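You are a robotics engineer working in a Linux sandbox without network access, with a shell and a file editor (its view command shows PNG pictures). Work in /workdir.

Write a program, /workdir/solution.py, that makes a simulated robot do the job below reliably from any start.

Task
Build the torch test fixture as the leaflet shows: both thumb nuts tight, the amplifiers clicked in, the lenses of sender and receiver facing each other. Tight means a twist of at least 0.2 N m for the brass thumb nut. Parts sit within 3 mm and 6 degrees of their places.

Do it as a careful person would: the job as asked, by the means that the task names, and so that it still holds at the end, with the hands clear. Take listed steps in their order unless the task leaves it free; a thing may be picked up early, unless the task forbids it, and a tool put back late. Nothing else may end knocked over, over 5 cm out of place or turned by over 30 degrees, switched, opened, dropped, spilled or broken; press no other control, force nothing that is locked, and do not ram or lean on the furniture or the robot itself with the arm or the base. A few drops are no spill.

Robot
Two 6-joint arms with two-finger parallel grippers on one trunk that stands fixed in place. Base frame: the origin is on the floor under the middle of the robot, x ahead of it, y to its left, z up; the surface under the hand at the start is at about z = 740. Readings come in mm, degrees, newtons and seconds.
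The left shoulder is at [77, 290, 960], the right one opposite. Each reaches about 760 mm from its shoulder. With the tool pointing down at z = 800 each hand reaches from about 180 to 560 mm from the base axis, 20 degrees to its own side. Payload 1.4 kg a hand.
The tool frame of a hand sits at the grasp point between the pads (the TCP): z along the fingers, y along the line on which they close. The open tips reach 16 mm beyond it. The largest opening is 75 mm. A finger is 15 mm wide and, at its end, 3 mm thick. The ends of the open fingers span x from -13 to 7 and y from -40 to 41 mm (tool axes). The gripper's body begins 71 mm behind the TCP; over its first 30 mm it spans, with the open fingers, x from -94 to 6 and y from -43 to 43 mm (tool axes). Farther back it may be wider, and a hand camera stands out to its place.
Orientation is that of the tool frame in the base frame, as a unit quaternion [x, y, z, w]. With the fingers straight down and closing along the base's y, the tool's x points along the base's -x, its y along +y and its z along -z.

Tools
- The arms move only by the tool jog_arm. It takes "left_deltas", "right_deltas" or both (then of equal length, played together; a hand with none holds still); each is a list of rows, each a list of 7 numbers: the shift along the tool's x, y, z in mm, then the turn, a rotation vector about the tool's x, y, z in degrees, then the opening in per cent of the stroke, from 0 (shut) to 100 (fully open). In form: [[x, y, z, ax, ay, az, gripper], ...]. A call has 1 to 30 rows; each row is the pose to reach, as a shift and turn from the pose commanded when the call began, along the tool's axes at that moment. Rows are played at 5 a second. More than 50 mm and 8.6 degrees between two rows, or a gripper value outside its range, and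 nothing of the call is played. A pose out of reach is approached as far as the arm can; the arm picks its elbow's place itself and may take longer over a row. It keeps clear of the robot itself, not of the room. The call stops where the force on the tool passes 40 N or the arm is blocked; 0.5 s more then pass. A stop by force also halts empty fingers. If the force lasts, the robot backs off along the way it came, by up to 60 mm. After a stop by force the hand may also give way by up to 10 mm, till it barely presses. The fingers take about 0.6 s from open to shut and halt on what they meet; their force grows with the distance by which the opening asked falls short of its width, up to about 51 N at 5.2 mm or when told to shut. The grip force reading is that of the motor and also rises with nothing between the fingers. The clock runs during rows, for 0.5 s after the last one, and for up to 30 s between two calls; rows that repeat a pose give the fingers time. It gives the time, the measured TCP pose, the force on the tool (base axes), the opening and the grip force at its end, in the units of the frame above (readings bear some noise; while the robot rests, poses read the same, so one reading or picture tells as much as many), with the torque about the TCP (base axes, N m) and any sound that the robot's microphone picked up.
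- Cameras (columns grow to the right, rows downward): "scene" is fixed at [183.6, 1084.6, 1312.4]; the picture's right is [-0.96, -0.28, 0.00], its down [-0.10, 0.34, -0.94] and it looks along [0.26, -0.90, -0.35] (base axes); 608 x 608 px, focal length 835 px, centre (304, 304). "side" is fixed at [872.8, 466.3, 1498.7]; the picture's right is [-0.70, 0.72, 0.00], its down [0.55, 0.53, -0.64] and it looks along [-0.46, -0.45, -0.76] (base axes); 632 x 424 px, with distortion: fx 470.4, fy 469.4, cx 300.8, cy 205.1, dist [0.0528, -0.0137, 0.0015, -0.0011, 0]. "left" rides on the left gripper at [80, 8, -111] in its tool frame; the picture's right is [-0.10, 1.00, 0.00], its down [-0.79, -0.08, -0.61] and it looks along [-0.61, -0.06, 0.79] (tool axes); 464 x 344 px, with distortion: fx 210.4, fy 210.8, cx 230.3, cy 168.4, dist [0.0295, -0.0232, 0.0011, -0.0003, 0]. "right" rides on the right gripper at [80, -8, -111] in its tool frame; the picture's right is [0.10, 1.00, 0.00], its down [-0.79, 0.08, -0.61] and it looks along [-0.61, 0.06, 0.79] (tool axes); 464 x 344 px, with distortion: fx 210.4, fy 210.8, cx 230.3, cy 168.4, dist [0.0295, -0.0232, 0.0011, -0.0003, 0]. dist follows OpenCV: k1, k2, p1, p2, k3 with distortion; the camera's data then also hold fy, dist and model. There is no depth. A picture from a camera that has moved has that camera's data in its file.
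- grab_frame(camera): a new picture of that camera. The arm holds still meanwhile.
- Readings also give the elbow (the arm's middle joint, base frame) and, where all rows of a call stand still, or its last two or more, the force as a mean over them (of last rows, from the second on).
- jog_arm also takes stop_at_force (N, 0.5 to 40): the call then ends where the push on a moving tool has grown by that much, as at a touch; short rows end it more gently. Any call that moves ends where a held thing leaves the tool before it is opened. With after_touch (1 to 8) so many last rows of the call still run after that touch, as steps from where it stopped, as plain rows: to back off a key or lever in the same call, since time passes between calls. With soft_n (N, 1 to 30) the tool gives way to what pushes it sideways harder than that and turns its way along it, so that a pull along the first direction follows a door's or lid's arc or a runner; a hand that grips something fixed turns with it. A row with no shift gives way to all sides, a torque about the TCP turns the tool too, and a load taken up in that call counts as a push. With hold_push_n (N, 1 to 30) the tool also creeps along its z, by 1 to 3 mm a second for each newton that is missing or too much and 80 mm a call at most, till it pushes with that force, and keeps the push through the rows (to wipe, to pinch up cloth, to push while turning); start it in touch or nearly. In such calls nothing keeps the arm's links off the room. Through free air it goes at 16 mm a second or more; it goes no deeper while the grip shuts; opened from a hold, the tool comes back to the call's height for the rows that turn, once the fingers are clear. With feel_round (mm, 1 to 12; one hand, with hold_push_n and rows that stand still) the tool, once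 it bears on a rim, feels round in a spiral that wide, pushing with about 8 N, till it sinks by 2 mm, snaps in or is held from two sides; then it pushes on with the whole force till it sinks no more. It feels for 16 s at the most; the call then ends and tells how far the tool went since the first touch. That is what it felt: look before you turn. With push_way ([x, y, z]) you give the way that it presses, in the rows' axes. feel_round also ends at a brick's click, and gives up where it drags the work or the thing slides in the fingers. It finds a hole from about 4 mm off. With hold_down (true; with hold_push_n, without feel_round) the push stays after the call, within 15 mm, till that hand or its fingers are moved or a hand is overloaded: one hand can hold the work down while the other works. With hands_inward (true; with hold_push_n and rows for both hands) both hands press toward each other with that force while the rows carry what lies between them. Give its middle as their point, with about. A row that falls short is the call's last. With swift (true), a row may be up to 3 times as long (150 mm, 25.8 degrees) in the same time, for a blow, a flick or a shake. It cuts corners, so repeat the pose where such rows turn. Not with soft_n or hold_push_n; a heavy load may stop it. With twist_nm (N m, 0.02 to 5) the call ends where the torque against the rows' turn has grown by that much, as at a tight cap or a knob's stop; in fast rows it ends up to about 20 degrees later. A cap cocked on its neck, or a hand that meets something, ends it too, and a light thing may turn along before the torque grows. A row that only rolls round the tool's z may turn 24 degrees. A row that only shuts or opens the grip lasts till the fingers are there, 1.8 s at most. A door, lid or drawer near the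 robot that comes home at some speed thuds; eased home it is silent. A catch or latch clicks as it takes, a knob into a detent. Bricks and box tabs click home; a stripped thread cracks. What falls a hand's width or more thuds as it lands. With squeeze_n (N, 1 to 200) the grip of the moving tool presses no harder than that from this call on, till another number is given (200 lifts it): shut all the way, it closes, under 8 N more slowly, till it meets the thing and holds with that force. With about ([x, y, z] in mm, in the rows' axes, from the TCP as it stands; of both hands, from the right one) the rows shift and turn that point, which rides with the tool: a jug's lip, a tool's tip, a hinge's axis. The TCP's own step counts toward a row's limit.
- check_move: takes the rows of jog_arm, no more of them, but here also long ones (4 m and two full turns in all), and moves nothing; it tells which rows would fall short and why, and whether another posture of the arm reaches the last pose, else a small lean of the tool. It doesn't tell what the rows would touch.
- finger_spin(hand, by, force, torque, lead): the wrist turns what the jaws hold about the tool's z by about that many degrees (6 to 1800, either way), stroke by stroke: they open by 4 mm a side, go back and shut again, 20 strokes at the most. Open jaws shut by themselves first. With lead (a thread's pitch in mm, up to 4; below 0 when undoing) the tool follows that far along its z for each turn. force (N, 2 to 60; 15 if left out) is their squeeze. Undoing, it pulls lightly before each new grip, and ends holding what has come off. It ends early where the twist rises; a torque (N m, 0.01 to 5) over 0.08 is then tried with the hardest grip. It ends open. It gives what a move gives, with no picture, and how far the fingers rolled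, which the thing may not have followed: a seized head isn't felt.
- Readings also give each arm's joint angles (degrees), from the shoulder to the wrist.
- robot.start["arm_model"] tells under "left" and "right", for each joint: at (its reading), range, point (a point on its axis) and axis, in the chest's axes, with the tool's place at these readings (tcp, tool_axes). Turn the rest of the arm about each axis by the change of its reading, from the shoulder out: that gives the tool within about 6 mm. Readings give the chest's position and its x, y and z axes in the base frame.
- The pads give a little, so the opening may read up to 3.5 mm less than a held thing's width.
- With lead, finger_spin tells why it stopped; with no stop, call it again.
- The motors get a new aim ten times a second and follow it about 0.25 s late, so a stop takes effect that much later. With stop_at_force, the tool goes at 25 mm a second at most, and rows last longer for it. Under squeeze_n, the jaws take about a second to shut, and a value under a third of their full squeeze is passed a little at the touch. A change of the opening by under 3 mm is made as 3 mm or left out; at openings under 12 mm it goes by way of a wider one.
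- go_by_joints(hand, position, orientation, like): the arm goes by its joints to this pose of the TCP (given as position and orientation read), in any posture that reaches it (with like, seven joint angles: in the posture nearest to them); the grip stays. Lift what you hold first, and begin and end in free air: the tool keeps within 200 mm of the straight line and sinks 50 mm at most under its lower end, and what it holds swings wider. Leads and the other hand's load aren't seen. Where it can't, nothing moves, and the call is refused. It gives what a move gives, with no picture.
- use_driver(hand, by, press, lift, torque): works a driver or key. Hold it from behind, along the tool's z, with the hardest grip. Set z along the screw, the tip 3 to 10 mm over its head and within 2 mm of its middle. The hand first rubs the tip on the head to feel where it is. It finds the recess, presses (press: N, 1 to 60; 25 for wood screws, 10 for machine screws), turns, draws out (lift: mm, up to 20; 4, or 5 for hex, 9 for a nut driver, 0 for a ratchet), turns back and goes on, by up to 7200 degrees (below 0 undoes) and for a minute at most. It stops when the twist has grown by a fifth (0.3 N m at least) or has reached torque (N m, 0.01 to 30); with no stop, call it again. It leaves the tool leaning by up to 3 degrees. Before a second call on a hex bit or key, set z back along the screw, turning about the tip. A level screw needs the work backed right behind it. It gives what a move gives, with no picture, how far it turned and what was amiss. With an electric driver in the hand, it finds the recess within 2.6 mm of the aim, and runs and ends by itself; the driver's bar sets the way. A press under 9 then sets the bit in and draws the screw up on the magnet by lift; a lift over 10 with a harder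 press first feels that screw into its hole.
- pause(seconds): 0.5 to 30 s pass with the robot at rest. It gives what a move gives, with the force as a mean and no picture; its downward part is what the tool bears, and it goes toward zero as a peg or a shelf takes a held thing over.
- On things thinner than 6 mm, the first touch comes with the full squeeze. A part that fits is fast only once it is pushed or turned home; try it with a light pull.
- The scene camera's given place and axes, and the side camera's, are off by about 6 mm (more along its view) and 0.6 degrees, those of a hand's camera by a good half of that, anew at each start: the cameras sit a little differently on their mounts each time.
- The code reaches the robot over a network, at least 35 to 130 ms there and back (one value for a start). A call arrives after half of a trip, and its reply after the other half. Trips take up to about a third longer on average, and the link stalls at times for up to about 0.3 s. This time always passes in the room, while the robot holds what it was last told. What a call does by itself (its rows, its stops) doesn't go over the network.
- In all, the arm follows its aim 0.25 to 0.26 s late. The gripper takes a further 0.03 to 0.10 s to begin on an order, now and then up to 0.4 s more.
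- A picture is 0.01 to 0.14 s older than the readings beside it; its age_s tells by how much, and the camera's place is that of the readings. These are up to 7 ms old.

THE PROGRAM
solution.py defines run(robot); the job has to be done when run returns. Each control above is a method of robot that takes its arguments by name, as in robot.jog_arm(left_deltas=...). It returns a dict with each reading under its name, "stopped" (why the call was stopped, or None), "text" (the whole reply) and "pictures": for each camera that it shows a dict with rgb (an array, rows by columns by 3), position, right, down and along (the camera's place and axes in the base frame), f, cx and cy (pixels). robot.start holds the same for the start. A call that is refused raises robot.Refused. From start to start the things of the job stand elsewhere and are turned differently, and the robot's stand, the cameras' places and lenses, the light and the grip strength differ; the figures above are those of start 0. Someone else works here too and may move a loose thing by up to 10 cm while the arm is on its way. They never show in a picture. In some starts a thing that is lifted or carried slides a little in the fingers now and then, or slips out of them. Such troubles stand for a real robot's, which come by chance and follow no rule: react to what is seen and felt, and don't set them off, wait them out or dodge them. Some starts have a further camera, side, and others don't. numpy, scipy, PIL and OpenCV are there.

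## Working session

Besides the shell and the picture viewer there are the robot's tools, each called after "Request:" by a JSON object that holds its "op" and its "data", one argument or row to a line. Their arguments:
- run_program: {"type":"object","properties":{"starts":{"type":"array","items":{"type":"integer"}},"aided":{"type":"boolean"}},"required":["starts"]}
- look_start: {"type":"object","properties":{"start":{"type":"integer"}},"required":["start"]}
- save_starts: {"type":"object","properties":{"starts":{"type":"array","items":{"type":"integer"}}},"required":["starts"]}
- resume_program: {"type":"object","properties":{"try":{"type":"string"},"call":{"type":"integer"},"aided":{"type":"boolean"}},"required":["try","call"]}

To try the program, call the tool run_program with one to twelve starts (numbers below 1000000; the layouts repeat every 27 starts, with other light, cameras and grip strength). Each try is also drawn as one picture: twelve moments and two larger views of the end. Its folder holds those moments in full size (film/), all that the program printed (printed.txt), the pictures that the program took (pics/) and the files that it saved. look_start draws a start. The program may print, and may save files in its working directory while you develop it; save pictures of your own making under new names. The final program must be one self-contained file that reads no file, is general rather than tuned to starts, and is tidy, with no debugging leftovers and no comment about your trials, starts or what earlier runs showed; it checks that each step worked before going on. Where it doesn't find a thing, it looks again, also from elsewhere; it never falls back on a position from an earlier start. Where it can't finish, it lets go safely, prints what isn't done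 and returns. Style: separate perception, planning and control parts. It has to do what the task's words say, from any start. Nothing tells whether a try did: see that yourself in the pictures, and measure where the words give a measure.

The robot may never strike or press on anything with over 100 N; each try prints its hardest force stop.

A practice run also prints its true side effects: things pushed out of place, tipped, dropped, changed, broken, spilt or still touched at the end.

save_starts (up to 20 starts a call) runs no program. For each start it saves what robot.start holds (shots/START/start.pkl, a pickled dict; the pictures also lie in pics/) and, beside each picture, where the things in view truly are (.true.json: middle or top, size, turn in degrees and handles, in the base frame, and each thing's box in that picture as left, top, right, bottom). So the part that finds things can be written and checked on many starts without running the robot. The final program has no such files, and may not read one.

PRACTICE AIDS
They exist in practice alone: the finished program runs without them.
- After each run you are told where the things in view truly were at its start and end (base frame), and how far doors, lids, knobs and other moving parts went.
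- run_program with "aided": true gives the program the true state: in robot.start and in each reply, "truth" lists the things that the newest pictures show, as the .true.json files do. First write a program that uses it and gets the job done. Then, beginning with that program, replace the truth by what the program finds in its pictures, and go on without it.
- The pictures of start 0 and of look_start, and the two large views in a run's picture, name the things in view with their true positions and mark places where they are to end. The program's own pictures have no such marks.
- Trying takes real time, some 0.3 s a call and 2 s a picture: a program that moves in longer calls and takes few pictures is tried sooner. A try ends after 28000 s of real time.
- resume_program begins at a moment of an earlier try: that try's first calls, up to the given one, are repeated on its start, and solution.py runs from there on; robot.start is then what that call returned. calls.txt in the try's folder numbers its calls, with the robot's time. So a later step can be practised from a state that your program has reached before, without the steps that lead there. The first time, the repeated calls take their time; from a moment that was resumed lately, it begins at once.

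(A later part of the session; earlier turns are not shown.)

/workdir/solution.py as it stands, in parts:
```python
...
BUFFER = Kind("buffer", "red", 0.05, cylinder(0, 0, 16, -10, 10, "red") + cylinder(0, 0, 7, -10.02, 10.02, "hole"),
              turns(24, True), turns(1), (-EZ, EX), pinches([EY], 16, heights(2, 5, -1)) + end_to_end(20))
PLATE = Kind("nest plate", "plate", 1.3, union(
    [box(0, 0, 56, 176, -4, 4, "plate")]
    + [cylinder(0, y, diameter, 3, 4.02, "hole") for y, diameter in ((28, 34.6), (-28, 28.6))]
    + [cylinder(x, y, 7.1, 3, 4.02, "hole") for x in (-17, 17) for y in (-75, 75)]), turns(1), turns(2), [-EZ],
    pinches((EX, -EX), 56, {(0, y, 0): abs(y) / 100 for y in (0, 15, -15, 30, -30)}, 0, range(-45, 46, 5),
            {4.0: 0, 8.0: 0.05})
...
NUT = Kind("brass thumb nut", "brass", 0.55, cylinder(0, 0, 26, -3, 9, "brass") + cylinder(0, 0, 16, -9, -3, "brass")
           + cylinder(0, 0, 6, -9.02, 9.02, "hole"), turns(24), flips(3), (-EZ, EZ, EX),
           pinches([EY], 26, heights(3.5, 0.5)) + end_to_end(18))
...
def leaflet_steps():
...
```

Request:
{"op": "run_program", "data": {
  "starts": [336,339,341,344,347,350],
  "aided": true
}}

```text
start 336: the program ran to its end; ended at 162 s after 72 calls; force stops 0; side effects: none; picture: runs/040_start336/film.png
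truly, at the start (base frame, mm): buffer middle [407.0, 313.0, 758.0], turned 151.0 degrees; buffer middle [348.0, 194.0, 750.0], turned 114.0 degrees; buffer middle [348.0, -3.0, 750.0], turned 0.0 degrees; buffer middle [476.0, 264.0, 758.0], turned 158.0 degrees; nest plate middle [410.0, 60.0, 764.0], turned -90.0 degrees; barrel holder middle [723.0, 239.0, 761.0], turned 92.0 degrees; head nest middle [410.0, 203.0, 762.0], turned -90.0 degrees; setting gauge middle [375.0, -87.0, 794.0], turned -105.0 degrees; acrylic post middle [653.0, 131.0, 773.0], turned 180.0 degrees; beam sender middle [341.0, -170.0, 756.0], turned 130.0 degrees; acrylic post middle [487.0, -109.0, 781.0], turned -37.0 degrees; beam receiver middle [534.0, -247.0, 757.0], turned 126.0 degrees; brass thumb nut middle [351.0, 353.0, 750.0], turned -134.0 degrees; brass thumb nut middle [612.0, 358.0, 752.0], turned 166.0 degrees; fibre amplifier middle [468.0, 22.0, 755.0], turned 91.0 degrees; fibre amplifier middle [489.0, -196.0, 755.0], turned 92.0 degrees
truly, at the end (base frame, mm): buffer middle [407.0, 313.0, 758.0], turned 151.0 degrees; buffer middle [348.0, 194.0, 750.0], turned 114.0 degrees; buffer middle [348.0, -3.0, 750.0], turned 0.0 degrees; buffer middle [476.0, 264.0, 758.0], turned 158.0 degrees; nest plate middle [410.0, 60.0, 764.0], turned -90.0 degrees; barrel holder middle [723.0, 239.0, 761.0], turned 92.0 degrees; head nest middle [410.0, 203.0, 762.0], turned -90.0 degrees; setting gauge middle [375.0, -87.0, 794.0], turned -105.0 degrees; acrylic post middle [653.0, 131.0, 773.0], turned 180.0 degrees; beam sender middle [341.0, -170.0, 756.0], turned 130.0 degrees; acrylic post middle [487.0, -109.0, 781.0], turned -37.0 degrees; beam receiver middle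 [534.0, -247.0, 757.0], turned 126.0 degrees; brass thumb nut middle [351.0, 353.0, 750.0], turned -134.0 degrees; brass thumb nut middle [612.0, 358.0, 752.0], turned 166.0 degrees; fibre amplifier middle [468.0, 22.0, 755.0], turned 91.0 degrees; fibre amplifier middle [489.0, -196.0, 755.0], turned 92.0 degrees
Stopping: <<run_path>.Kind object at 0x7fbac0e08b00> is not in list
BUG
Not done: buffer, buffer, buffer, buffer, nest plate, brass thumb nut, brass thumb nut

start 339: the program ran to its end; ended at 152 s after 68 calls; force stops 0; side effects: none; picture: runs/040_start339/film.png
truly, at the start (base frame, mm): buffer middle [406.0, 278.0, 758.0], turned -87.0 degrees; buffer middle [550.0, 231.0, 758.0], turned -173.0 degrees; buffer middle [419.0, 181.0, 758.0], turned -18.0 degrees; buffer middle [299.0, 171.0, 750.0], turned -37.0 degrees; nest plate middle [360.0, 10.0, 764.0], turned -90.0 degrees; barrel holder middle [663.0, 223.0, 761.0], turned 95.0 degrees; head nest middle [365.0, 198.0, 762.0], turned 83.0 degrees; setting gauge middle [376.0, -348.0, 756.0], turned 3.0 degrees; acrylic post middle [422.0, -181.0, 781.0], turned 173.0 degrees; beam sender middle [516.0, -300.0, 752.0], turned -102.0 degrees; acrylic post middle [296.0, -227.0, 773.0], turned -34.0 degrees; beam receiver middle [449.0, -254.0, 761.0], turned 127.0 degrees; brass thumb nut middle [487.0, 224.0, 757.0], turned -25.0 degrees; brass thumb nut middle [448.0, 273.0, 757.0], turned 141.0 degrees; fibre amplifier middle [336.0, -198.0, 755.0], turned -76.0 degrees; fibre amplifier middle [387.0, -103.0, 755.0], turned -163.0 degrees
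truly, at the end (base frame, mm): buffer middle [406.0, 278.0, 758.0], turned -87.0 degrees; buffer middle [550.0, 231.0, 758.0], turned -173.0 degrees; buffer middle [419.0, 181.0, 758.0], turned -18.0 degrees; buffer middle [299.0, 171.0, 750.0], turned -37.0 degrees; nest plate middle [360.0, 10.0, 764.0], turned -90.0 degrees; barrel holder middle [663.0, 223.0, 761.0], turned 95.0 degrees; head nest middle [365.0, 198.0, 762.0], turned 83.0 degrees; setting gauge middle [376.0, -348.0, 756.0], turned 3.0 degrees; acrylic post middle [422.0, -181.0, 781.0], turned 173.0 degrees; beam sender middle [516.0, -300.0, 752.0], turned -102.0 degrees; acrylic post middle [296.0, -227.0, 773.0], turned -34.0 degrees; beam receiver middle [449.0, -254.0, 761.0], turned 127.0 degrees; brass thumb nut middle [487.0, 224.0, 757.0], turned -25.0 degrees; brass thumb nut middle [448.0, 273.0, 757.0], turned 141.0 degrees; fibre amplifier middle [336.0, -198.0, 755.0], turned -76.0 degrees; fibre amplifier middle [387.0, -103.0, 755.0], turned -163.0 degrees
Stopping: <<run_path>.Kind object at 0x7f403a3f8b00> is not in list
BUG
Not done: buffer, buffer, buffer, buffer, nest plate, brass thumb nut, brass thumb nut

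start 341: the program ran to its end; ended at 172 s after 80 calls; force stops 0; side effects: none; picture: runs/040_start341/film.png
truly, at the start (base frame, mm): buffer middle [405.0, 259.0, 750.0], turned -115.0 degrees; buffer middle [487.0, 270.0, 747.0], turned -7.0 degrees; buffer middle [350.0, 246.0, 750.0], turned -3.0 degrees; buffer middle [463.0, 34.0, 758.0], turned 180.0 degrees; nest plate middle [410.0, -40.0, 764.0], turned -90.0 degrees; barrel holder middle [439.0, 183.0, 784.0], turned 16.0 degrees; head nest middle [439.0, 120.0, 762.0], turned -90.0 degrees; setting gauge middle [480.0, -251.0, 794.0], turned -52.0 degrees; acrylic post middle [568.0, -280.0, 781.0], turned 83.0 degrees; beam sender middle [343.0, -297.0, 752.0], turned 41.0 degrees; acrylic post middle [431.0, -216.0, 781.0], turned -45.0 degrees; beam receiver middle [325.0, -127.0, 752.0], turned -162.0 degrees; brass thumb nut middle [662.0, 132.0, 753.0], turned -106.0 degrees; brass thumb nut middle [555.0, 126.0, 757.0], turned -136.0 degrees; fibre amplifier middle [566.0, -339.0, 753.0], turned -153.0 degrees; fibre amplifier middle [653.0, 61.0, 752.0], turned 148.0 degrees
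truly, at the end (base frame, mm): buffer middle [405.0, 259.0, 750.0], turned -115.0 degrees; buffer middle [487.0, 270.0, 747.0], turned -7.0 degrees; buffer middle [350.0, 246.0, 750.0], turned -3.0 degrees; buffer middle [463.0, 34.0, 758.0], turned 180.0 degrees; nest plate middle [410.0, -40.0, 764.0], turned -90.0 degrees; barrel holder middle [439.0, 183.0, 784.0], turned 16.0 degrees; head nest middle [439.0, 120.0, 762.0], turned -90.0 degrees; setting gauge middle [480.0, -251.0, 794.0], turned -52.0 degrees; acrylic post middle [568.0, -280.0, 781.0], turned 83.0 degrees; beam sender middle [343.0, -297.0, 752.0], turned 41.0 degrees; acrylic post middle [431.0, -216.0, 781.0], turned -45.0 degrees; beam receiver middle [325.0, -127.0, 752.0], turned -162.0 degrees; brass thumb nut middle [662.0, 132.0, 753.0], turned -106.0 degrees; brass thumb nut middle [555.0, 126.0, 757.0], turned -136.0 degrees; fibre amplifier middle [566.0, -339.0, 753.0], turned -153.0 degrees; fibre amplifier middle [653.0, 61.0, 752.0], turned 148.0 degrees
Stopping: <<run_path>.Kind object at 0x7fe60db34b00> is not in list
BUG
Not done: buffer, buffer, buffer, buffer, nest plate, brass thumb nut, brass thumb nut

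start 344: the program ran to its end; ended at 186 s after 83 calls; force stops 0; side effects: none; picture: runs/040_start344/film.png
truly, at the start (base frame, mm): buffer middle [550.0, 346.0, 750.0], turned -2.0 degrees; buffer middle [262.0, 342.0, 758.0], turned -52.0 degrees; buffer middle [372.0, 143.0, 758.0], turned 49.0 degrees; buffer middle [240.0, 76.0, 747.0], turned -89.0 degrees; nest plate middle [310.0, 110.0, 764.0], turned -90.0 degrees; barrel holder middle [413.0, 342.0, 784.0], turned 166.0 degrees; head nest middle [538.0, 292.0, 762.0], turned -86.0 degrees; setting gauge middle [380.0, -71.0, 794.0], turned 13.0 degrees; acrylic post middle [438.0, -163.0, 781.0], turned -149.0 degrees; beam sender middle [568.0, 146.0, 753.0], turned -81.0 degrees; acrylic post middle [286.0, -145.0, 781.0], turned 98.0 degrees; beam receiver middle [273.0, -46.0, 761.0], turned -87.0 degrees; brass thumb nut middle [467.0, 285.0, 757.0], turned -8.0 degrees; brass thumb nut middle [239.0, 251.0, 753.0], turned -93.0 degrees; fibre amplifier middle [281.0, -92.0, 755.0], turned 33.0 degrees; fibre amplifier middle [542.0, -188.0, 753.0], turned 93.0 degrees
truly, at the end (base frame, mm): buffer middle [550.0, 346.0, 750.0], turned -2.0 degrees; buffer middle [262.0, 342.0, 758.0], turned -52.0 degrees; buffer middle [372.0, 143.0, 758.0], turned 49.0 degrees; buffer middle [240.0, 76.0, 747.0], turned -89.0 degrees; nest plate middle [310.0, 110.0, 764.0], turned -90.0 degrees; barrel holder middle [413.0, 342.0, 784.0], turned 166.0 degrees; head nest middle [538.0, 292.0, 762.0], turned -86.0 degrees; setting gauge middle [380.0, -71.0, 794.0], turned 13.0 degrees; acrylic post middle [438.0, -163.0, 781.0], turned -149.0 degrees; beam sender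 middle [568.0, 146.0, 753.0], turned -81.0 degrees; acrylic post middle [286.0, -145.0, 781.0], turned 98.0 degrees; beam receiver middle [273.0, -46.0, 761.0], turned -87.0 degrees; brass thumb nut middle [467.0, 285.0, 757.0], turned -8.0 degrees; brass thumb nut middle [239.0, 251.0, 753.0], turned -93.0 degrees; fibre amplifier middle [281.0, -92.0, 755.0], turned 33.0 degrees; fibre amplifier middle [542.0, -188.0, 753.0], turned 93.0 degrees
Stopping: <<run_path>.Kind object at 0x7f22b8330b00> is not in list
BUG
Not done: buffer, buffer, buffer, buffer, nest plate, brass thumb nut, brass thumb nut

start 347: the program ran to its end; ended at 190 s after 83 calls; force stops 0; side effects: none; picture: runs/040_start347/film.png
truly, at the start (base frame, mm): buffer middle [516.0, 122.0, 758.0], turned 34.0 degrees; buffer middle [584.0, 120.0, 758.0], turned 3.0 degrees; buffer middle [438.0, 92.0, 758.0], turned -9.0 degrees; buffer middle [447.0, 243.0, 758.0], turned -24.0 degrees; nest plate middle [410.0, -40.0, 764.0], turned -90.0 degrees; barrel holder middle [675.0, 154.0, 764.0], turned 89.0 degrees; head nest middle [367.0, 112.0, 762.0], turned -72.0 degrees; setting gauge middle [557.0, -405.0, 762.0], turned 37.0 degrees; acrylic post middle [443.0, -278.0, 781.0], turned 27.0 degrees; beam sender middle [574.0, -288.0, 761.0], turned -117.0 degrees; acrylic post middle [599.0, -344.0, 773.0], turned 0.0 degrees; beam receiver middle [657.0, -300.0, 753.0], turned -106.0 degrees; brass thumb nut middle [574.0, 211.0, 757.0], turned -123.0 degrees; brass thumb nut middle [390.0, 246.0, 757.0], turned 143.0 degrees; fibre amplifier middle [423.0, -328.0, 755.0], turned -81.0 degrees; fibre amplifier middle [353.0, -284.0, 753.0], turned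 -139.0 degrees
truly, at the end (base frame, mm): buffer middle [516.0, 122.0, 758.0], turned 34.0 degrees; buffer middle [584.0, 120.0, 758.0], turned 3.0 degrees; buffer middle [438.0, 92.0, 758.0], turned -9.0 degrees; buffer middle [447.0, 243.0, 758.0], turned -24.0 degrees; nest plate middle [410.0, -40.0, 764.0], turned -90.0 degrees; barrel holder middle [675.0, 154.0, 764.0], turned 89.0 degrees; head nest middle [367.0, 112.0, 762.0], turned -72.0 degrees; setting gauge middle [557.0, -405.0, 762.0], turned 37.0 degrees; acrylic post middle [443.0, -278.0, 781.0], turned 27.0 degrees; beam sender middle [574.0, -288.0, 761.0], turned -117.0 degrees; acrylic post middle [599.0, -344.0, 773.0], turned 0.0 degrees; beam receiver middle [657.0, -300.0, 753.0], turned -106.0 degrees; brass thumb nut middle [574.0, 211.0, 757.0], turned -123.0 degrees; brass thumb nut middle [390.0, 246.0, 757.0], turned 143.0 degrees; fibre amplifier middle [423.0, -328.0, 755.0], turned -81.0 degrees; fibre amplifier middle [353.0, -284.0, 753.0], turned -139.0 degrees
Stopping: <<run_path>.Kind object at 0x7f78f192cb00> is not in list
BUG
Not done: buffer, buffer, buffer, buffer, nest plate, brass thumb nut, brass thumb nut

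start 350: the program ran to its end; ended at 164 s after 76 calls; force stops 0; side effects: none; picture: runs/040_start350/film.png
truly, at the start (base frame, mm): buffer middle [591.0, 238.0, 758.0], turned 125.0 degrees; buffer middle [517.0, 62.0, 758.0], turned -1.0 degrees; buffer middle [447.0, 365.0, 750.0], turned 146.0 degrees; buffer middle [416.0, 173.0, 758.0], turned 69.0 degrees; nest plate middle [460.0, 60.0, 764.0], turned -90.0 degrees; barrel holder middle [662.0, 405.0, 761.0], turned 172.0 degrees; head nest middle [398.0, 291.0, 758.0], turned -28.0 degrees; setting gauge middle [500.0, -206.0, 794.0], turned -141.0 degrees; acrylic post middle [501.0, -136.0, 781.0], turned -74.0 degrees; beam sender middle [712.0, -183.0, 753.0], turned -120.0 degrees; acrylic post middle [704.0, 26.0, 773.0], turned -36.0 degrees; beam receiver middle [685.0, -117.0, 761.0], turned 109.0 degrees; brass thumb nut middle [516.0, 192.0, 757.0], turned -104.0 degrees; brass thumb nut middle [552.0, 272.0, 757.0], turned -11.0 degrees; fibre amplifier middle [401.0, -101.0, 753.0], turned 28.0 degrees; fibre amplifier middle [458.0, -116.0, 755.0], turned 99.0 degrees
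truly, at the end (base frame, mm): buffer middle [591.0, 238.0, 758.0], turned 125.0 degrees; buffer middle [517.0, 62.0, 758.0], turned -1.0 degrees; buffer middle [447.0, 365.0, 750.0], turned 146.0 degrees; buffer middle [416.0, 173.0, 758.0], turned 69.0 degrees; nest plate middle [460.0, 60.0, 764.0], turned -90.0 degrees; barrel holder middle [662.0, 405.0, 761.0], turned 172.0 degrees; head nest middle [398.0, 291.0, 758.0], turned -28.0 degrees; setting gauge middle [500.0, -206.0, 794.0], turned -141.0 degrees; acrylic post middle [501.0, -136.0, 781.0], turned -74.0 degrees; beam sender middle [712.0, -183.0, 753.0], turned -120.0 degrees; acrylic post middle [704.0, 26.0, 773.0], turned -36.0 degrees; beam receiver middle [685.0, -117.0, 761.0], turned 109.0 degrees; brass thumb nut middle [516.0, 192.0, 757.0], turned -104.0 degrees; brass thumb nut middle [552.0, 272.0, 757.0], turned -11.0 degrees; fibre amplifier middle [401.0, -101.0, 753.0], turned 28.0 degrees; fibre amplifier middle [458.0, -116.0, 755.0], turned 99.0 degrees
Stopping: <<run_path>.Kind object at 0x7f2803414b00> is not in list
BUG
Not done: buffer, buffer, buffer, buffer, nest plate, brass thumb nut, brass thumb nut
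```

```bash
cd /workdir && cp bak/solution_0030.py solution.py && cmp solution.py runs/039_start353/solution.py && echo same && wc -l solution.py && cat dev/cfgn2.py && cat dev/mk.sh
```

```text
same
2783 solution.py
MAXTROUBLE,MAXT,SEATS,SKIP_AFTER,CASES=14,4200,range(7),8,False
def nut_yaw(arm,nut):
    for cam in (arm.hand,'scene'):
        G.truth=[]; G.spy.grab_frame(camera=cam)
        T=[t for t in G.truth if t['name']==NUT.name and np.linalg.norm(np.array(t['centre'])-G.F-nut.position)<10]
        if T: return T[0]['yaw']
_stroke=Hands.stroke
def stroke(arm,nut,sweep,manner):
    last=manner is FINAL
    y0=nut_yaw(arm,nut) if last else None
    opening=arm.grip
    r=_stroke(arm,nut,sweep,manner)
    if last: log('   YAW before',y0,'after',nut_yaw(arm,nut),'hand turned',r[0],'stall',r[1])
    if last:
        try:
            arm.take_aim(); arm.relax()
            def ramp(grip):
                start=arm.tool; out=[]; yaws=[]
                for a in (0,2,3,4,5,6,8,11,14,17,20,23,26,29) if grip else (3,5):
                    q=arm.circle(start,nut.position,np.array([-float(a)]))[0]
                    arm.play([q-DROOP]*2); arm.send('pause',seconds=0.5)
                    yaws.append(nut_yaw(arm,nut) if grip else None)
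                    out.append(f'{a}:{-arm.moment[2]:.2f}/{-twist_between(start,arm.tool)[5]:.1f}/{yaws[-1]}')
                    if grip and yaws[0] is not None and yaws[-1] is not None and 2<=(yaws[0]-yaws[-1])%360<180: break
                    if abs(arm.moment[2])>0.62: break
                return ' '.join(out)
            arm.set_grip(0,FULL_SQUEEZE); log('   PROBE op',arm.opening,'tilt',round(tilt_of(arm.tool)),ramp(True))
            arm.let_go(opening); log('   then',nut_yaw(arm,nut)); log('   FREE',ramp(False))
        except Stopped as e:
            log('   probe stopped',str(e)[:60]); arm.let_go(opening)
    return r
Hands.stroke=staticmethod(stroke)
#!/bin/bash
# mk.sh file... : solution.py = src + extra dev files
cd /workdir; for f in src/*.py "$@"; do cat $f; echo; echo; done | sed -e :a -e '/^\n*$/{$d;N;ba' -e '}' > solution.py; python3 -m py_compile solution.py && wc -l solution.py
```

```bash
cd /workdir && cat dev/log1.py && grep -n -A32 "^def plan_early_picks" solution.py && grep -n -A25 "^def plan_clearing" solution.py && grep -n -B3 -A6 "plan_early_picks\|plan_clearing" solution.py | sed -n 1,140p
```

```text
import pickle,time,traceback
np.set_printoptions(precision=1,suppress=True,linewidth=250)
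LOG=open('log.txt','w',buffering=1)
MAXTROUBLE,MAXT,SEATS,SKIP_AFTER,CASES=8,3000,None,None,True
class G: w0=time.time(); inrobot=0; inpic=0; npic=0; troubles=0; t=0; calls=0; truth=[]; F=None; job=None; pics=0; keep=[]
def fmt(a):
    if isinstance(a,(float,np.floating)): return f'{a:.2f}'.rstrip('0').rstrip('.')
    if isinstance(a,np.ndarray): return '['+' '.join(f'{x:.1f}' if abs(x)<99 else f'{x:.0f}' for x in a.ravel())+']'
    if isinstance(a,(list,tuple)): return '('+' '.join(map(fmt,a))+')'
    return str(a)
def log(*a): print(*map(fmt,a),file=LOG)
def clocks(): return f'| wall {time.time()-G.w0:.0f} cpu {time.process_time():.0f} rob {G.inrobot:.0f} pic {G.inpic:.0f}/{G.npic}'
def nm(k): return k.name.split()[-1][:4]
def tr(kind,place):
    T=[t for t in G.truth if t['name']==kind.name]
    if not T or G.F is None or place is None: return ''
    c=apply(place,(3*('beam' in kind.name),0,0)); t=min(T,key=lambda t:np.linalg.norm(np.array(t['centre'])-G.F-c))
    return 'TRUE'+fmt(np.array(t['centre'])-G.F-c)+f" t{t['tilt']}/{angle_between(place[:3,2],EZ):.0f} y{t['yaw']:.0f}"
class Spy:
    def __init__(s,r):
        s.r=r; s.start=r.start; s.Refused=r.Refused; G.truth=r.start.get('truth') or []
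        pl=[t for t in G.truth if t['name']=='nest plate']
        if pl and G.F is None: G.F=np.array([pl[0]['centre'][0]+150,pl[0]['centre'][1],0])
    def __getattr__(s,n):
        def f(**k):
            G.calls+=1; w=time.time(); r=getattr(s.r,n)(**k); w=time.time()-w; G.inrobot+=w*(n!='grab_frame'); G.inpic+=w*(n=='grab_frame'); G.npic+=n=='grab_frame'; G.t=r.get('time_s',G.t); G.last=r
            if r.get('truth'): G.truth=r['truth']+[t for t in G.truth if t['name'] not in {u['name'] for u in r['truth']}]
            if r.get('heard'): log('   heard',r['heard'],G.t)
            if 'out of reach' in r.get('text',''): log('   SHORT',[l for l in r['text'].split('\n') if 'out of reach' in l][0][:200],G.t)
            if r.get('stopped'): log('   STOP',r['stopped'][:150],G.t,'call',G.calls)
            return r
        return f
def wrap(cls,name,after=None,before=None):
    holder=cls if isinstance(cls,dict) else cls.__dict__; raw=holder[name]; static=isinstance(raw,staticmethod); f=raw.__func__ if static else raw
    def g(*a,**k):
        pre=before(*a,**k) if before else None
        r=f(*a,**k)
        if after:
            try: after(r,pre,*a,**k)
            except Exception: log('LOGERR',name,traceback.format_exc()[-300:])
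        return r
    if isinstance(cls,dict): cls[name]=g
    else: setattr(cls,name,staticmethod(g) if static else g)
def vdump(v): return dict(png=cv2.imencode('.png',v.raw)[1],free=cv2.imencode('.png',v.free)[1],**{k:getattr(v,k) for k in('focal','middle','lens','pose','given','doubt','camera','located','balance','height','width','posture')})
def bdump(B): return dict(base=B.base,obstacles=[[getattr(o,f) for f in Shape.FIELDS] for o in B.obstacles],parts=[(p.kind.name,p.pose,p.lost,bool(p.seat)) for p in B.parts])
def case(tag,views,**extra):
    G.pics+=1
    if CASES or tag=='survey': pickle.dump(dict(views=[vdump(v) for v in views],bench=bdump(G.job.bench),truth=G.truth,F=G.F,t=G.t,arms=[dict(q=a.q,cal=dict(a.calibration.__dict__,records=[]),opening=a.opening) for a in G.job.arms],**extra),open(f'case_{G.pics:03d}_{tag}.pkl','wb'))
    return G.pics
def stock(r,pre,W):
    for a in W.arms: log(a.hand,'mount',(a.calibration.camera_in_tool-a.calibration.first_mount)[:3,3],'off',a.calibration.values[:6])
    for p in W.bench.parts: log(' ',nm(p.kind),'LOST' if p.lost else (p.position,p.belief,min(p.lead,99),tr(p.kind,p.pose)))
    log('SET UP',G.t,list(W.eyes.fixed),clocks())
wrap(Workplace,'set_up',stock)
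wrap(Eyes,'calibrate',lambda r,pre,E,arm,V:log('calibrate',arm.hand,r,''.join(str(int(v.located)) for v in V),G.t))
wrap(globals(),'find_leaflet',lambda r,pre,V:log('leaflet',r.centre[0],'case',case('survey',V)))
wrap(Workplace,'find',lambda r,pre,W,p,*a:log(' FIND',nm(p.kind),r,p.position if r else '',G.t),lambda W,p,*a:log(' find..',nm(p.kind)))
def sighted(r,pre,E,p,V):
    n=case('sight_'+nm(p.kind),V,index=E.bench.parts.index(p),result=r and r.fit.pose)
    if r is None: return log('  sight none')
    s,a=p.kind.offset(p.pose,r.fit.pose); log(f'  sight#{n}',nm(p.kind),''.join(v.camera[0].upper() if v.located else v.camera[0] for v in V),'b',r.belief,'sh',r.fit.share,'lead',round(min(r.lead,99)),'moved',s,round(a),tr(p.kind,r.fit.pose))
wrap(Eyes,'sight',sighted)
def held(r,pre,E,arm,V):
    n=case('held_'+nm(arm.held.kind),V,index=E.bench.parts.index(arm.held),in_hand=arm.in_hand,mount=arm.calibration.camera_in_tool,result=r)
    log(f'  held#{n}',int(V[0].located),'unseen' if r is None else twist_between(arm.in_hand,r),tr(arm.held.kind,arm.tool@(arm.in_hand if r is None else r)))
wrap(Eyes,'sight_held',held)
wrap(Bench,'move_base',lambda r,pre,B,b:log('  BASE',twist_between(pose(),b)))
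wrap(Job,'work_on',None,lambda J,s:log('==',nm(s.kind),np.array(s.centre[:2]),'t',round(G.t),'call',G.calls,clocks()))
wrap(Job,'move_aside',None,lambda J,p:log(' ASIDE',nm(p.kind),p.position))
wrap(Job,'inspect',None,lambda J:log('== inspect t',round(G.t)))
wrap(Job,'recover',None,lambda J:log(' recover',G.t))
wrap(Hands,'hover_over',lambda r,pre,H,p,s:log(' pick',r.arm.hand,p.position,'cost',r.cost,'tilt',round(tilt_of(r.tool)),'w',r.width,'skew'*bool(r.skew),r.skew or ''))
wrap(Hands,'close_in',lambda r,pre,arm,tool:log('  at grasp',arm.error(tool,PAD_CENTRE)[:3]@tool[:3,:3],arm.error(tool)[3:],'n',G.calls-pre),lambda *a:G.calls)
wrap(Hands,'pick',lambda r,pre,*a:log('  holding',r.opening,G.last.get(r.hand+'_finger_force')))
wrap(Hands,'carry',lambda r,pre,H,arm,home,h:log(' carried',r,'to',home[:3,3],'tilt',round(tilt_of(arm.tool)),'over',arm.held.position[2]-home[2,3]-h))
def trimmed(r,pre,arm,target,point=np.zeros(3),**k): G.trim=(arm.error(target,point),G.calls-pre)
wrap(Arm,'trim',trimmed,lambda *a,**k:G.calls)
wrap(Hands,'peck',lambda r,pre,H,arm,seat,entry,mouth:log('  peck',int(r),'trim',G.trim[0][[0,1,5]],G.trim[1],'down',G.down,'end',arm.error(entry,mouth),'sag',arm.sag[3:],'c',G.calls))
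wrap(Arm,'work_down',None,lambda arm,way,f,pt,*a:setattr(G,'down',apply(arm.tool,pt)[2]))
wrap(Hands,'sink',lambda r,pre,arm,seat,entry,mouth:log('  sink',int(r),arm.error(entry,mouth),'of',seat.travel,'n',G.calls-pre),lambda *a:G.calls)
wrap(Hands,'check_seat',lambda r,pre,H,p,s,V:log(' SEATED',nm(p.kind),*p.kind.offset(H.bench.goal(s),p.pose),tr(p.kind,s.pose)))
wrap(globals(),'plan_stroke',lambda r,pre,*a:log(' strokes',r and (r[0].hand,r[2],'tilt',round(tilt_of(r[1])))))
def let_go(arm,opening): G.end=(arm.moment.copy(),arm.opening,arm.tool,(arm.aim-arm.q) if arm.aim is not None else None)
wrap(Arm,'let_go',None,let_go)
wrap(Hands,'stroke',lambda r,pre,arm,nut,sweep,last:log('  stroke',round(r[0]),int(r[1]),last.twist,'e0',getattr(G,'e0',None),'mz',round(G.end[0][2],2),'op',G.end[1],'z',nut.position[2],round(G.t)))
wrap(Hands,'swing_back',lambda r,pre,arm,tool,c,a:setattr(G,'e0',(arm.error(tool,PAD_CENTRE)[:3]@tool[:3,:3],G.calls-pre)),lambda *a:G.calls)
_glide=Arm.glide
def glide(arm,corners,*a,**k):
    q0=arm.q
    try: _glide(arm,corners,*a,**k)
    except Stopped as e:
        log('   glide',str(e)[:30],arm.hand,'from',q0,'to',np.array(corners[-1]),'at',arm.q,traceback.extract_stack()[-2].name,traceback.extract_stack()[-3].name); raise
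Arm.glide=glide
_play=Arm.play; G.moves=[]
def play(arm,aims,grips=None,**k):
    rec=dict(call=G.calls,t=G.t,hand=arm.hand,by=[f.name for f in traceback.extract_stack()[:-1] if f.name not in('g','wd','glide')][-5:],q0=arm.q,aim0=arm.aim,aims=np.float32(aims),sag=arm.sag.copy(),load=arm.load,goal=arm.mishaps[-1] if arm.mishaps else None,tool0=arm.tool,held=arm.held and arm.held.kind.name)
    G.moves.append(rec)
    try: _play(arm,aims,grips,**k)
    finally: rec.update(q1=arm.q,tool1=arm.tool,F=G.last.get(arm.hand+'_contact_force'))
Arm.play=play
_ci=Hands.close_in
def ci(arm,tool):
    try: _ci(arm,tool)
    except Trouble:
        log('  close_in failed',arm.hand,arm.error(tool,PAD_CENTRE)[:3]@tool[:3,:3],'q',arm.q,'want',arm.posture_for(tool)-arm.q,'call',G.calls); raise
Hands.close_in=staticmethod(ci)
_wd=Arm.work_down
def wd(arm,way,force,point,*a,**k):
    _wd(arm,way,force,point,*a,**k)
    if force>8.5:
        t=None
        if G.truth:
            G.spy.grab_frame(camera=arm.hand); t=tr(arm.held.kind,arm.held.pose)
        log('   press',force,'z',apply(arm.tool,point)[2],'F',np.array(G.last[arm.hand+'_contact_force']) if arm.hand+'_contact_force' in G.last else '',t)
Arm.work_down=wd
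_choose=Job.work_on
def work_on(J,seat):
    G.tries=getattr(G,'tries',{}); G.tries[seat]=G.tries.get(seat,0)+1
    if SKIP_AFTER and G.tries[seat]>SKIP_AFTER:
        log('SKIPPING',nm(seat.kind)); gone=[seat]
        for s in J.seats:
            if s.host in gone: gone.append(s)
        for arm in J.arms:
            if arm.held: J.hands.put_aside(arm)
        J.seats[:]=[s for s in J.seats if s not in gone]; return
    _choose(J,seat)
Job.work_on=work_on
_run=run; _init=Job.__init__
def init(s,r):
    _init(s,r); G.job=s; G.spy=r
    if SEATS is not None: s.seats=[s.seats[i] for i in SEATS]
Job.__init__=init
_print=print
def print(*a,**k):
    _print(*a,**k)
    if k: return
    log('!!',*a,round(G.t))
    import sys; e=sys.exc_info()[1]
    if e is not None and not isinstance(e,Trouble): log('BUG',traceback.format_exc()[-900:]); _print('BUG')
    G.troubles+=str(a[0]).startswith('Trying')
    if G.troubles>=MAXTROUBLE or G.t>MAXT: raise KeyError('dev cap')
def run(robot):
    t=time.process_time()
    try: _run(Spy(robot))
    except Exception as e: log(traceback.format_exc()[-900:] if 'dev cap' not in str(e) else 'CAP'); _print('CRASH' if 'dev cap' not in str(e) else 'CAP')
    pickle.dump(G.moves,open('moves.pkl','wb')); log('END',G.t,'calls',G.calls,clocks())

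_read=Arm.read
def read_moment(arm,reply):
    _read(arm,reply); arm.moment=np.array(reply[arm.hand+'_moment'])
Arm.read=read_moment
1767:def plan_early_picks(arms, bench, seats):
1768-    """The parts that are to be brought out first, since the growing fixture would hem them in."""
1769-    kinds = [seat.kind for seat in seats]
1770-    return [part for part in bench.loose() if grasp_cost(arms, bench, part, filled=seats[:kinds.index(part.kind)])
1771-            > max(HARD_GRASP, grasp_cost(arms, bench, part) + 0.6)]
1772-
1773-
1774-def plan_clearing(arms, bench, part):
1775-    """The first of the loose neighbours that are better moved before a part is taken up; None if there is none."""
1776-    cost = grasp_cost(arms, bench, part)
1777-    efforts = {other: grasp_cost(arms, bench, other) for other in bench.loose()
1778-               if cost > HARD_GRASP and 0 < np.linalg.norm(other.position - part.position) < 130}
1779-    for count in (1, 2, 3):
1780-        groups = list(itertools.combinations(sorted(efforts, key=efforts.get), count))
1781-        costs = [grasp_cost(arms, bench, part, group) + efforts[group[0]] + 0.3 * count for group in groups]
1782-        if costs and min(costs) < cost:
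1783-            return groups[np.argmin(costs)][0]
1784-    return None
1785-
1786-
1787-def plan_place(arms, bench, arm, seat):
1788-    """The pose to take a held part to next, and whether that is its seat; None if there is no way on."""
1789-    for last_resorts in (False, True):
1790-        planner = GraspPlanner(arms, bench, arm.held, last_resorts)
1791-        start = Spot(None, np.full((len(arms), 1, len(planner.grasps)), np.inf), checked=True)
1792-        start.costs[arms.index(arm), 0, 0] = 0
1793-        _, moves, goal = planner.route(start, seat)
1794-        if moves:
1795-            hand, grasp, spot = moves[0]
1796-            return planner.best_tool(spot, hand, grasp) @ arm.in_hand, spot is goal
1797-    return None
1798-
1799-
1774:def plan_clearing(arms, bench, part):
1775-    """The first of the loose neighbours that are better moved before a part is taken up; None if there is none."""
1776-    cost = grasp_cost(arms, bench, part)
1777-    efforts = {other: grasp_cost(arms, bench, other) for other in bench.loose()
1778-               if cost > HARD_GRASP and 0 < np.linalg.norm(other.position - part.position) < 130}
1779-    for count in (1, 2, 3):
1780-        groups = list(itertools.combinations(sorted(efforts, key=efforts.get), count))
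1781-        costs = [grasp_cost(arms, bench, part, group) + efforts[group[0]] + 0.3 * count for group in groups]
1782-        if costs and min(costs) < cost:
1783-            return groups[np.argmin(costs)][0]
1784-    return None
1785-
1786-
1787-def plan_place(arms, bench, arm, seat):
1788-    """The pose to take a held part to next, and whether that is its seat; None if there is no way on."""
1789-    for last_resorts in (False, True):
1790-        planner = GraspPlanner(arms, bench, arm.held, last_resorts)
1791-        start = Spot(None, np.full((len(arms), 1, len(planner.grasps)), np.inf), checked=True)
1792-        start.costs[arms.index(arm), 0, 0] = 0
1793-        _, moves, goal = planner.route(start, seat)
1794-        if moves:
1795-            hand, grasp, spot = moves[0]
1796-            return planner.best_tool(spot, hand, grasp) @ arm.in_hand, spot is goal
1797-    return None
1798-
1799-
1764-    return np.min(spot.costs + (planner.penalties >= LAST_RESORT))
1765-
1766-
1767:def plan_early_picks(arms, bench, seats):
1768-    """The parts that are to be brought out first, since the growing fixture would hem them in."""
1769-    kinds = [seat.kind for seat in seats]
1770-    return [part for part in bench.loose() if grasp_cost(arms, bench, part, filled=seats[:kinds.index(part.kind)])
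1771-            > max(HARD_GRASP, grasp_cost(arms, bench, part) + 0.6)]
1772-
1773-
1774:def plan_clearing(arms, bench, part):
1775-    """The first of the loose neighbours that are better moved before a part is taken up; None if there is none."""
1776-    cost = grasp_cost(arms, bench, part)
1777-    efforts = {other: grasp_cost(arms, bench, other) for other in bench.loose()
1778-               if cost > HARD_GRASP and 0 < np.linalg.norm(other.position - part.position) < 130}
1779-    for count in (1, 2, 3):
1780-        groups = list(itertools.combinations(sorted(efforts, key=efforts.get), count))
--
2709-        if self.bench.occupant(seat):
2710-            return self.hands.tighten(self.bench.occupant(seat))
2711-        part = self.choose(seat)
2712:        neighbour = plan_clearing(self.arms, self.bench, part)
2713-        return self.move_aside(neighbour) if neighbour else self.hands.deliver(self.hands.pick(part, seat), seat)
2714-
2715-    def recover(self):
2716-        """Gets the hands clear after trouble, and notes a part that has left the hand."""
2717-        for arm in self.arms:
2718-            part = arm.held
--
2739-
2740-    def build(self):
2741-        attempts, troubled = collections.Counter(), False
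2742:        self.early_picks = plan_early_picks(self.arms, self.bench, self.seats)
2743-        while True:
2744-            seat = next((seat for seat in self.seats if not self.is_done(seat)), None)
2745-            attempts[seat] += 1
2746-            if attempts[seat] > ATTEMPTS:
2747-                raise Trouble(f"the {seat.kind.name} could not be fitted" if seat else "the last look does not succeed")
2748-            try:
```

```bash
cd /workdir && ls -d runs/040* && cat runs/040_start336/printed.txt | tail -20; tail -5 runs/040_start336/log.txt; ls -la --time-style=full-iso runs | tail -22
```

```text
runs/040_start336
runs/040_start339
runs/040_start341
runs/040_start344
runs/040_start347
runs/040_start350
Stopping: <<run_path>.Kind object at 0x7fbac0e08b00> is not in list
BUG
Not done: buffer, buffer, buffer, buffer, nest plate, brass thumb nut, brass thumb nut
ValueError: <<run_path>.Kind object at 0x7fbac0e08b00> is not in list

 recover 154.2
!! Not done: buffer, buffer, buffer, buffer, nest plate, brass thumb nut, brass thumb nut 162
END 162.4 calls 72 | wall 210 cpu 48 rob 74 pic 15/20
drwxr-xr-x   4 agent agent 12288 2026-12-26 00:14:56.028029014 +0000 038_start341
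drwxr-xr-x   4 agent agent  4096 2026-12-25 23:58:02.355986259 +0000 038_start344
drwxr-xr-x   4 agent agent 12288 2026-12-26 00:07:00.104008941 +0000 038_start347
drwxr-xr-x   4 agent agent  4096 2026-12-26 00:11:10.796019514 +0000 038_start350
drwxr-xr-x   4 agent agent  4096 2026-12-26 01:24:57.976206246 +0000 039_start351
drwxr-xr-x   4 agent agent  4096 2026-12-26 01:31:13.192222071 +0000 039_start353
drwxr-xr-x   4 agent agent  4096 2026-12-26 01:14:22.032179422 +0000 039_start354
drwxr-xr-x   4 agent agent  4096 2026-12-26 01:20:15.424194328 +0000 039_start359
drwxr-xr-x   4 agent agent  4096 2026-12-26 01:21:53.500198465 +0000 039_start360
drwxr-xr-x   4 agent agent  4096 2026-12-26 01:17:10.840186542 +0000 039_start362
drwxr-xr-x   4 agent agent  4096 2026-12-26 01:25:09.484206731 +0000 039_start363
drwxr-xr-x   4 agent agent  4096 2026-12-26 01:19:26.112192248 +0000 039_start366
drwxr-xr-x   4 agent agent  4096 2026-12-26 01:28:27.536215084 +0000 039_start368
drwxr-xr-x   4 agent agent  4096 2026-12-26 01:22:10.920199199 +0000 039_start369
drwxr-xr-x   4 agent agent  4096 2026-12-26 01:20:22.653097484 +0000 039_start373
drwxr-xr-x   4 agent agent  4096 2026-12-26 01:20:58.424196142 +0000 039_start375
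drwxr-xr-x   4 agent agent  4096 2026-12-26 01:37:57.712239133 +0000 040_start336
drwxr-xr-x   4 agent agent  4096 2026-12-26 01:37:53.868238971 +0000 040_start339
drwxr-xr-x   4 agent agent  4096 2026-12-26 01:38:05.436239459 +0000 040_start341
drwxr-xr-x   4 agent agent  4096 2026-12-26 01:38:16.540239928 +0000 040_start344
drwxr-xr-x   4 agent agent  4096 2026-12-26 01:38:07.600239551 +0000 040_start347
drwxr-xr-x   4 agent agent  4096 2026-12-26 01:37:46.028238641 +0000 040_start350
```

```bash
cd /workdir && grep -n "^BUFFER\|^NUT\|^PLATE\|^def leaflet_steps" solution.py && cat >> dev/cfgn2.py <<'EOF'
plan_early_picks=lambda a,b,s,_p=plan_early_picks:[p for p in _p(a,b,leaflet_steps()) if p.kind in (BUFFER,NUT,PLATE)]
plan_clearing=lambda *a:None
EOF
dev/mk.sh dev/log1.py dev/cfgn2.py && sed -n '/^class Job/,/def recover/p' solution.py | head -80
```

```text
309:PLATE_ON_CRADLES = pose((-150, 0, 764))
378:BUFFER = Kind("buffer", "red", 0.05, cylinder(0, 0, 16, -10, 10, "red") + cylinder(0, 0, 7, -10.02, 10.02, "hole"),
380:PLATE = Kind("nest plate", "plate", 1.3, union(
387:NUT = Kind("brass thumb nut", "brass", 0.55, cylinder(0, 0, 26, -3, 9, "brass") + cylinder(0, 0, 16, -9, -3, "brass")
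427:def leaflet_steps():
2972 solution.py
class Job:
    def __init__(self, robot):
        self.place, self.seats = Workplace(robot), leaflet_steps()
        self.bench, self.arms, self.hands = self.place.bench, self.place.arms, Hands(self.place)
        self.early_picks = []

    def is_done(self, seat):
        part = self.bench.occupant(seat)
        return bool(part) and (part.fastened or seat.kind not in (NUT, AMPLIFIER))

    def choose(self, seat):
        """The loose part that is easiest to get to a seat."""
        def cost(part):
            pick = plan_pick(self.arms, self.bench, part, seat)
            in_the_way = np.linalg.norm((part.position - self.bench.goal(seat)[:3, 3])[:2]) < 25
            return (pick.cost if pick else 50) - 100 * in_the_way

        for part in self.bench.loose():
            if part.kind is seat.kind and part.misses >= 3:
                self.place.look_for_another(part)
        loose = [part for part in self.bench.parts if part.kind is seat.kind and not part.seat]
        found = [part for part in loose if not part.lost or self.place.find(part)]
        if not found:
            raise Trouble(f"the {seat.kind.name} is nowhere to be seen")
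        return found[0] if len(found) == 1 else min(found, key=cost)

    def move_aside(self, part):
        seat = next(seat for seat in self.seats if seat.kind is part.kind and not self.bench.occupant(seat))
        self.hands.put_aside(self.hands.pick(part, seat))

    def work_on(self, seat):
        """Does the next thing that a seat needs."""
        arm = next((arm for arm in self.arms if arm.held), None)
        if arm:
            return self.hands.deliver(arm, seat) if arm.held.kind is seat.kind else self.hands.put_aside(arm)
        if self.early_picks:
            return self.move_aside(self.early_picks.pop())
        if self.bench.occupant(seat):
            return self.hands.tighten(self.bench.occupant(seat))
        part = self.choose(seat)
        neighbour = plan_clearing(self.arms, self.bench, part)
        return self.move_aside(neighbour) if neighbour else self.hands.deliver(self.hands.pick(part, seat), seat)

    def recover(self):
```

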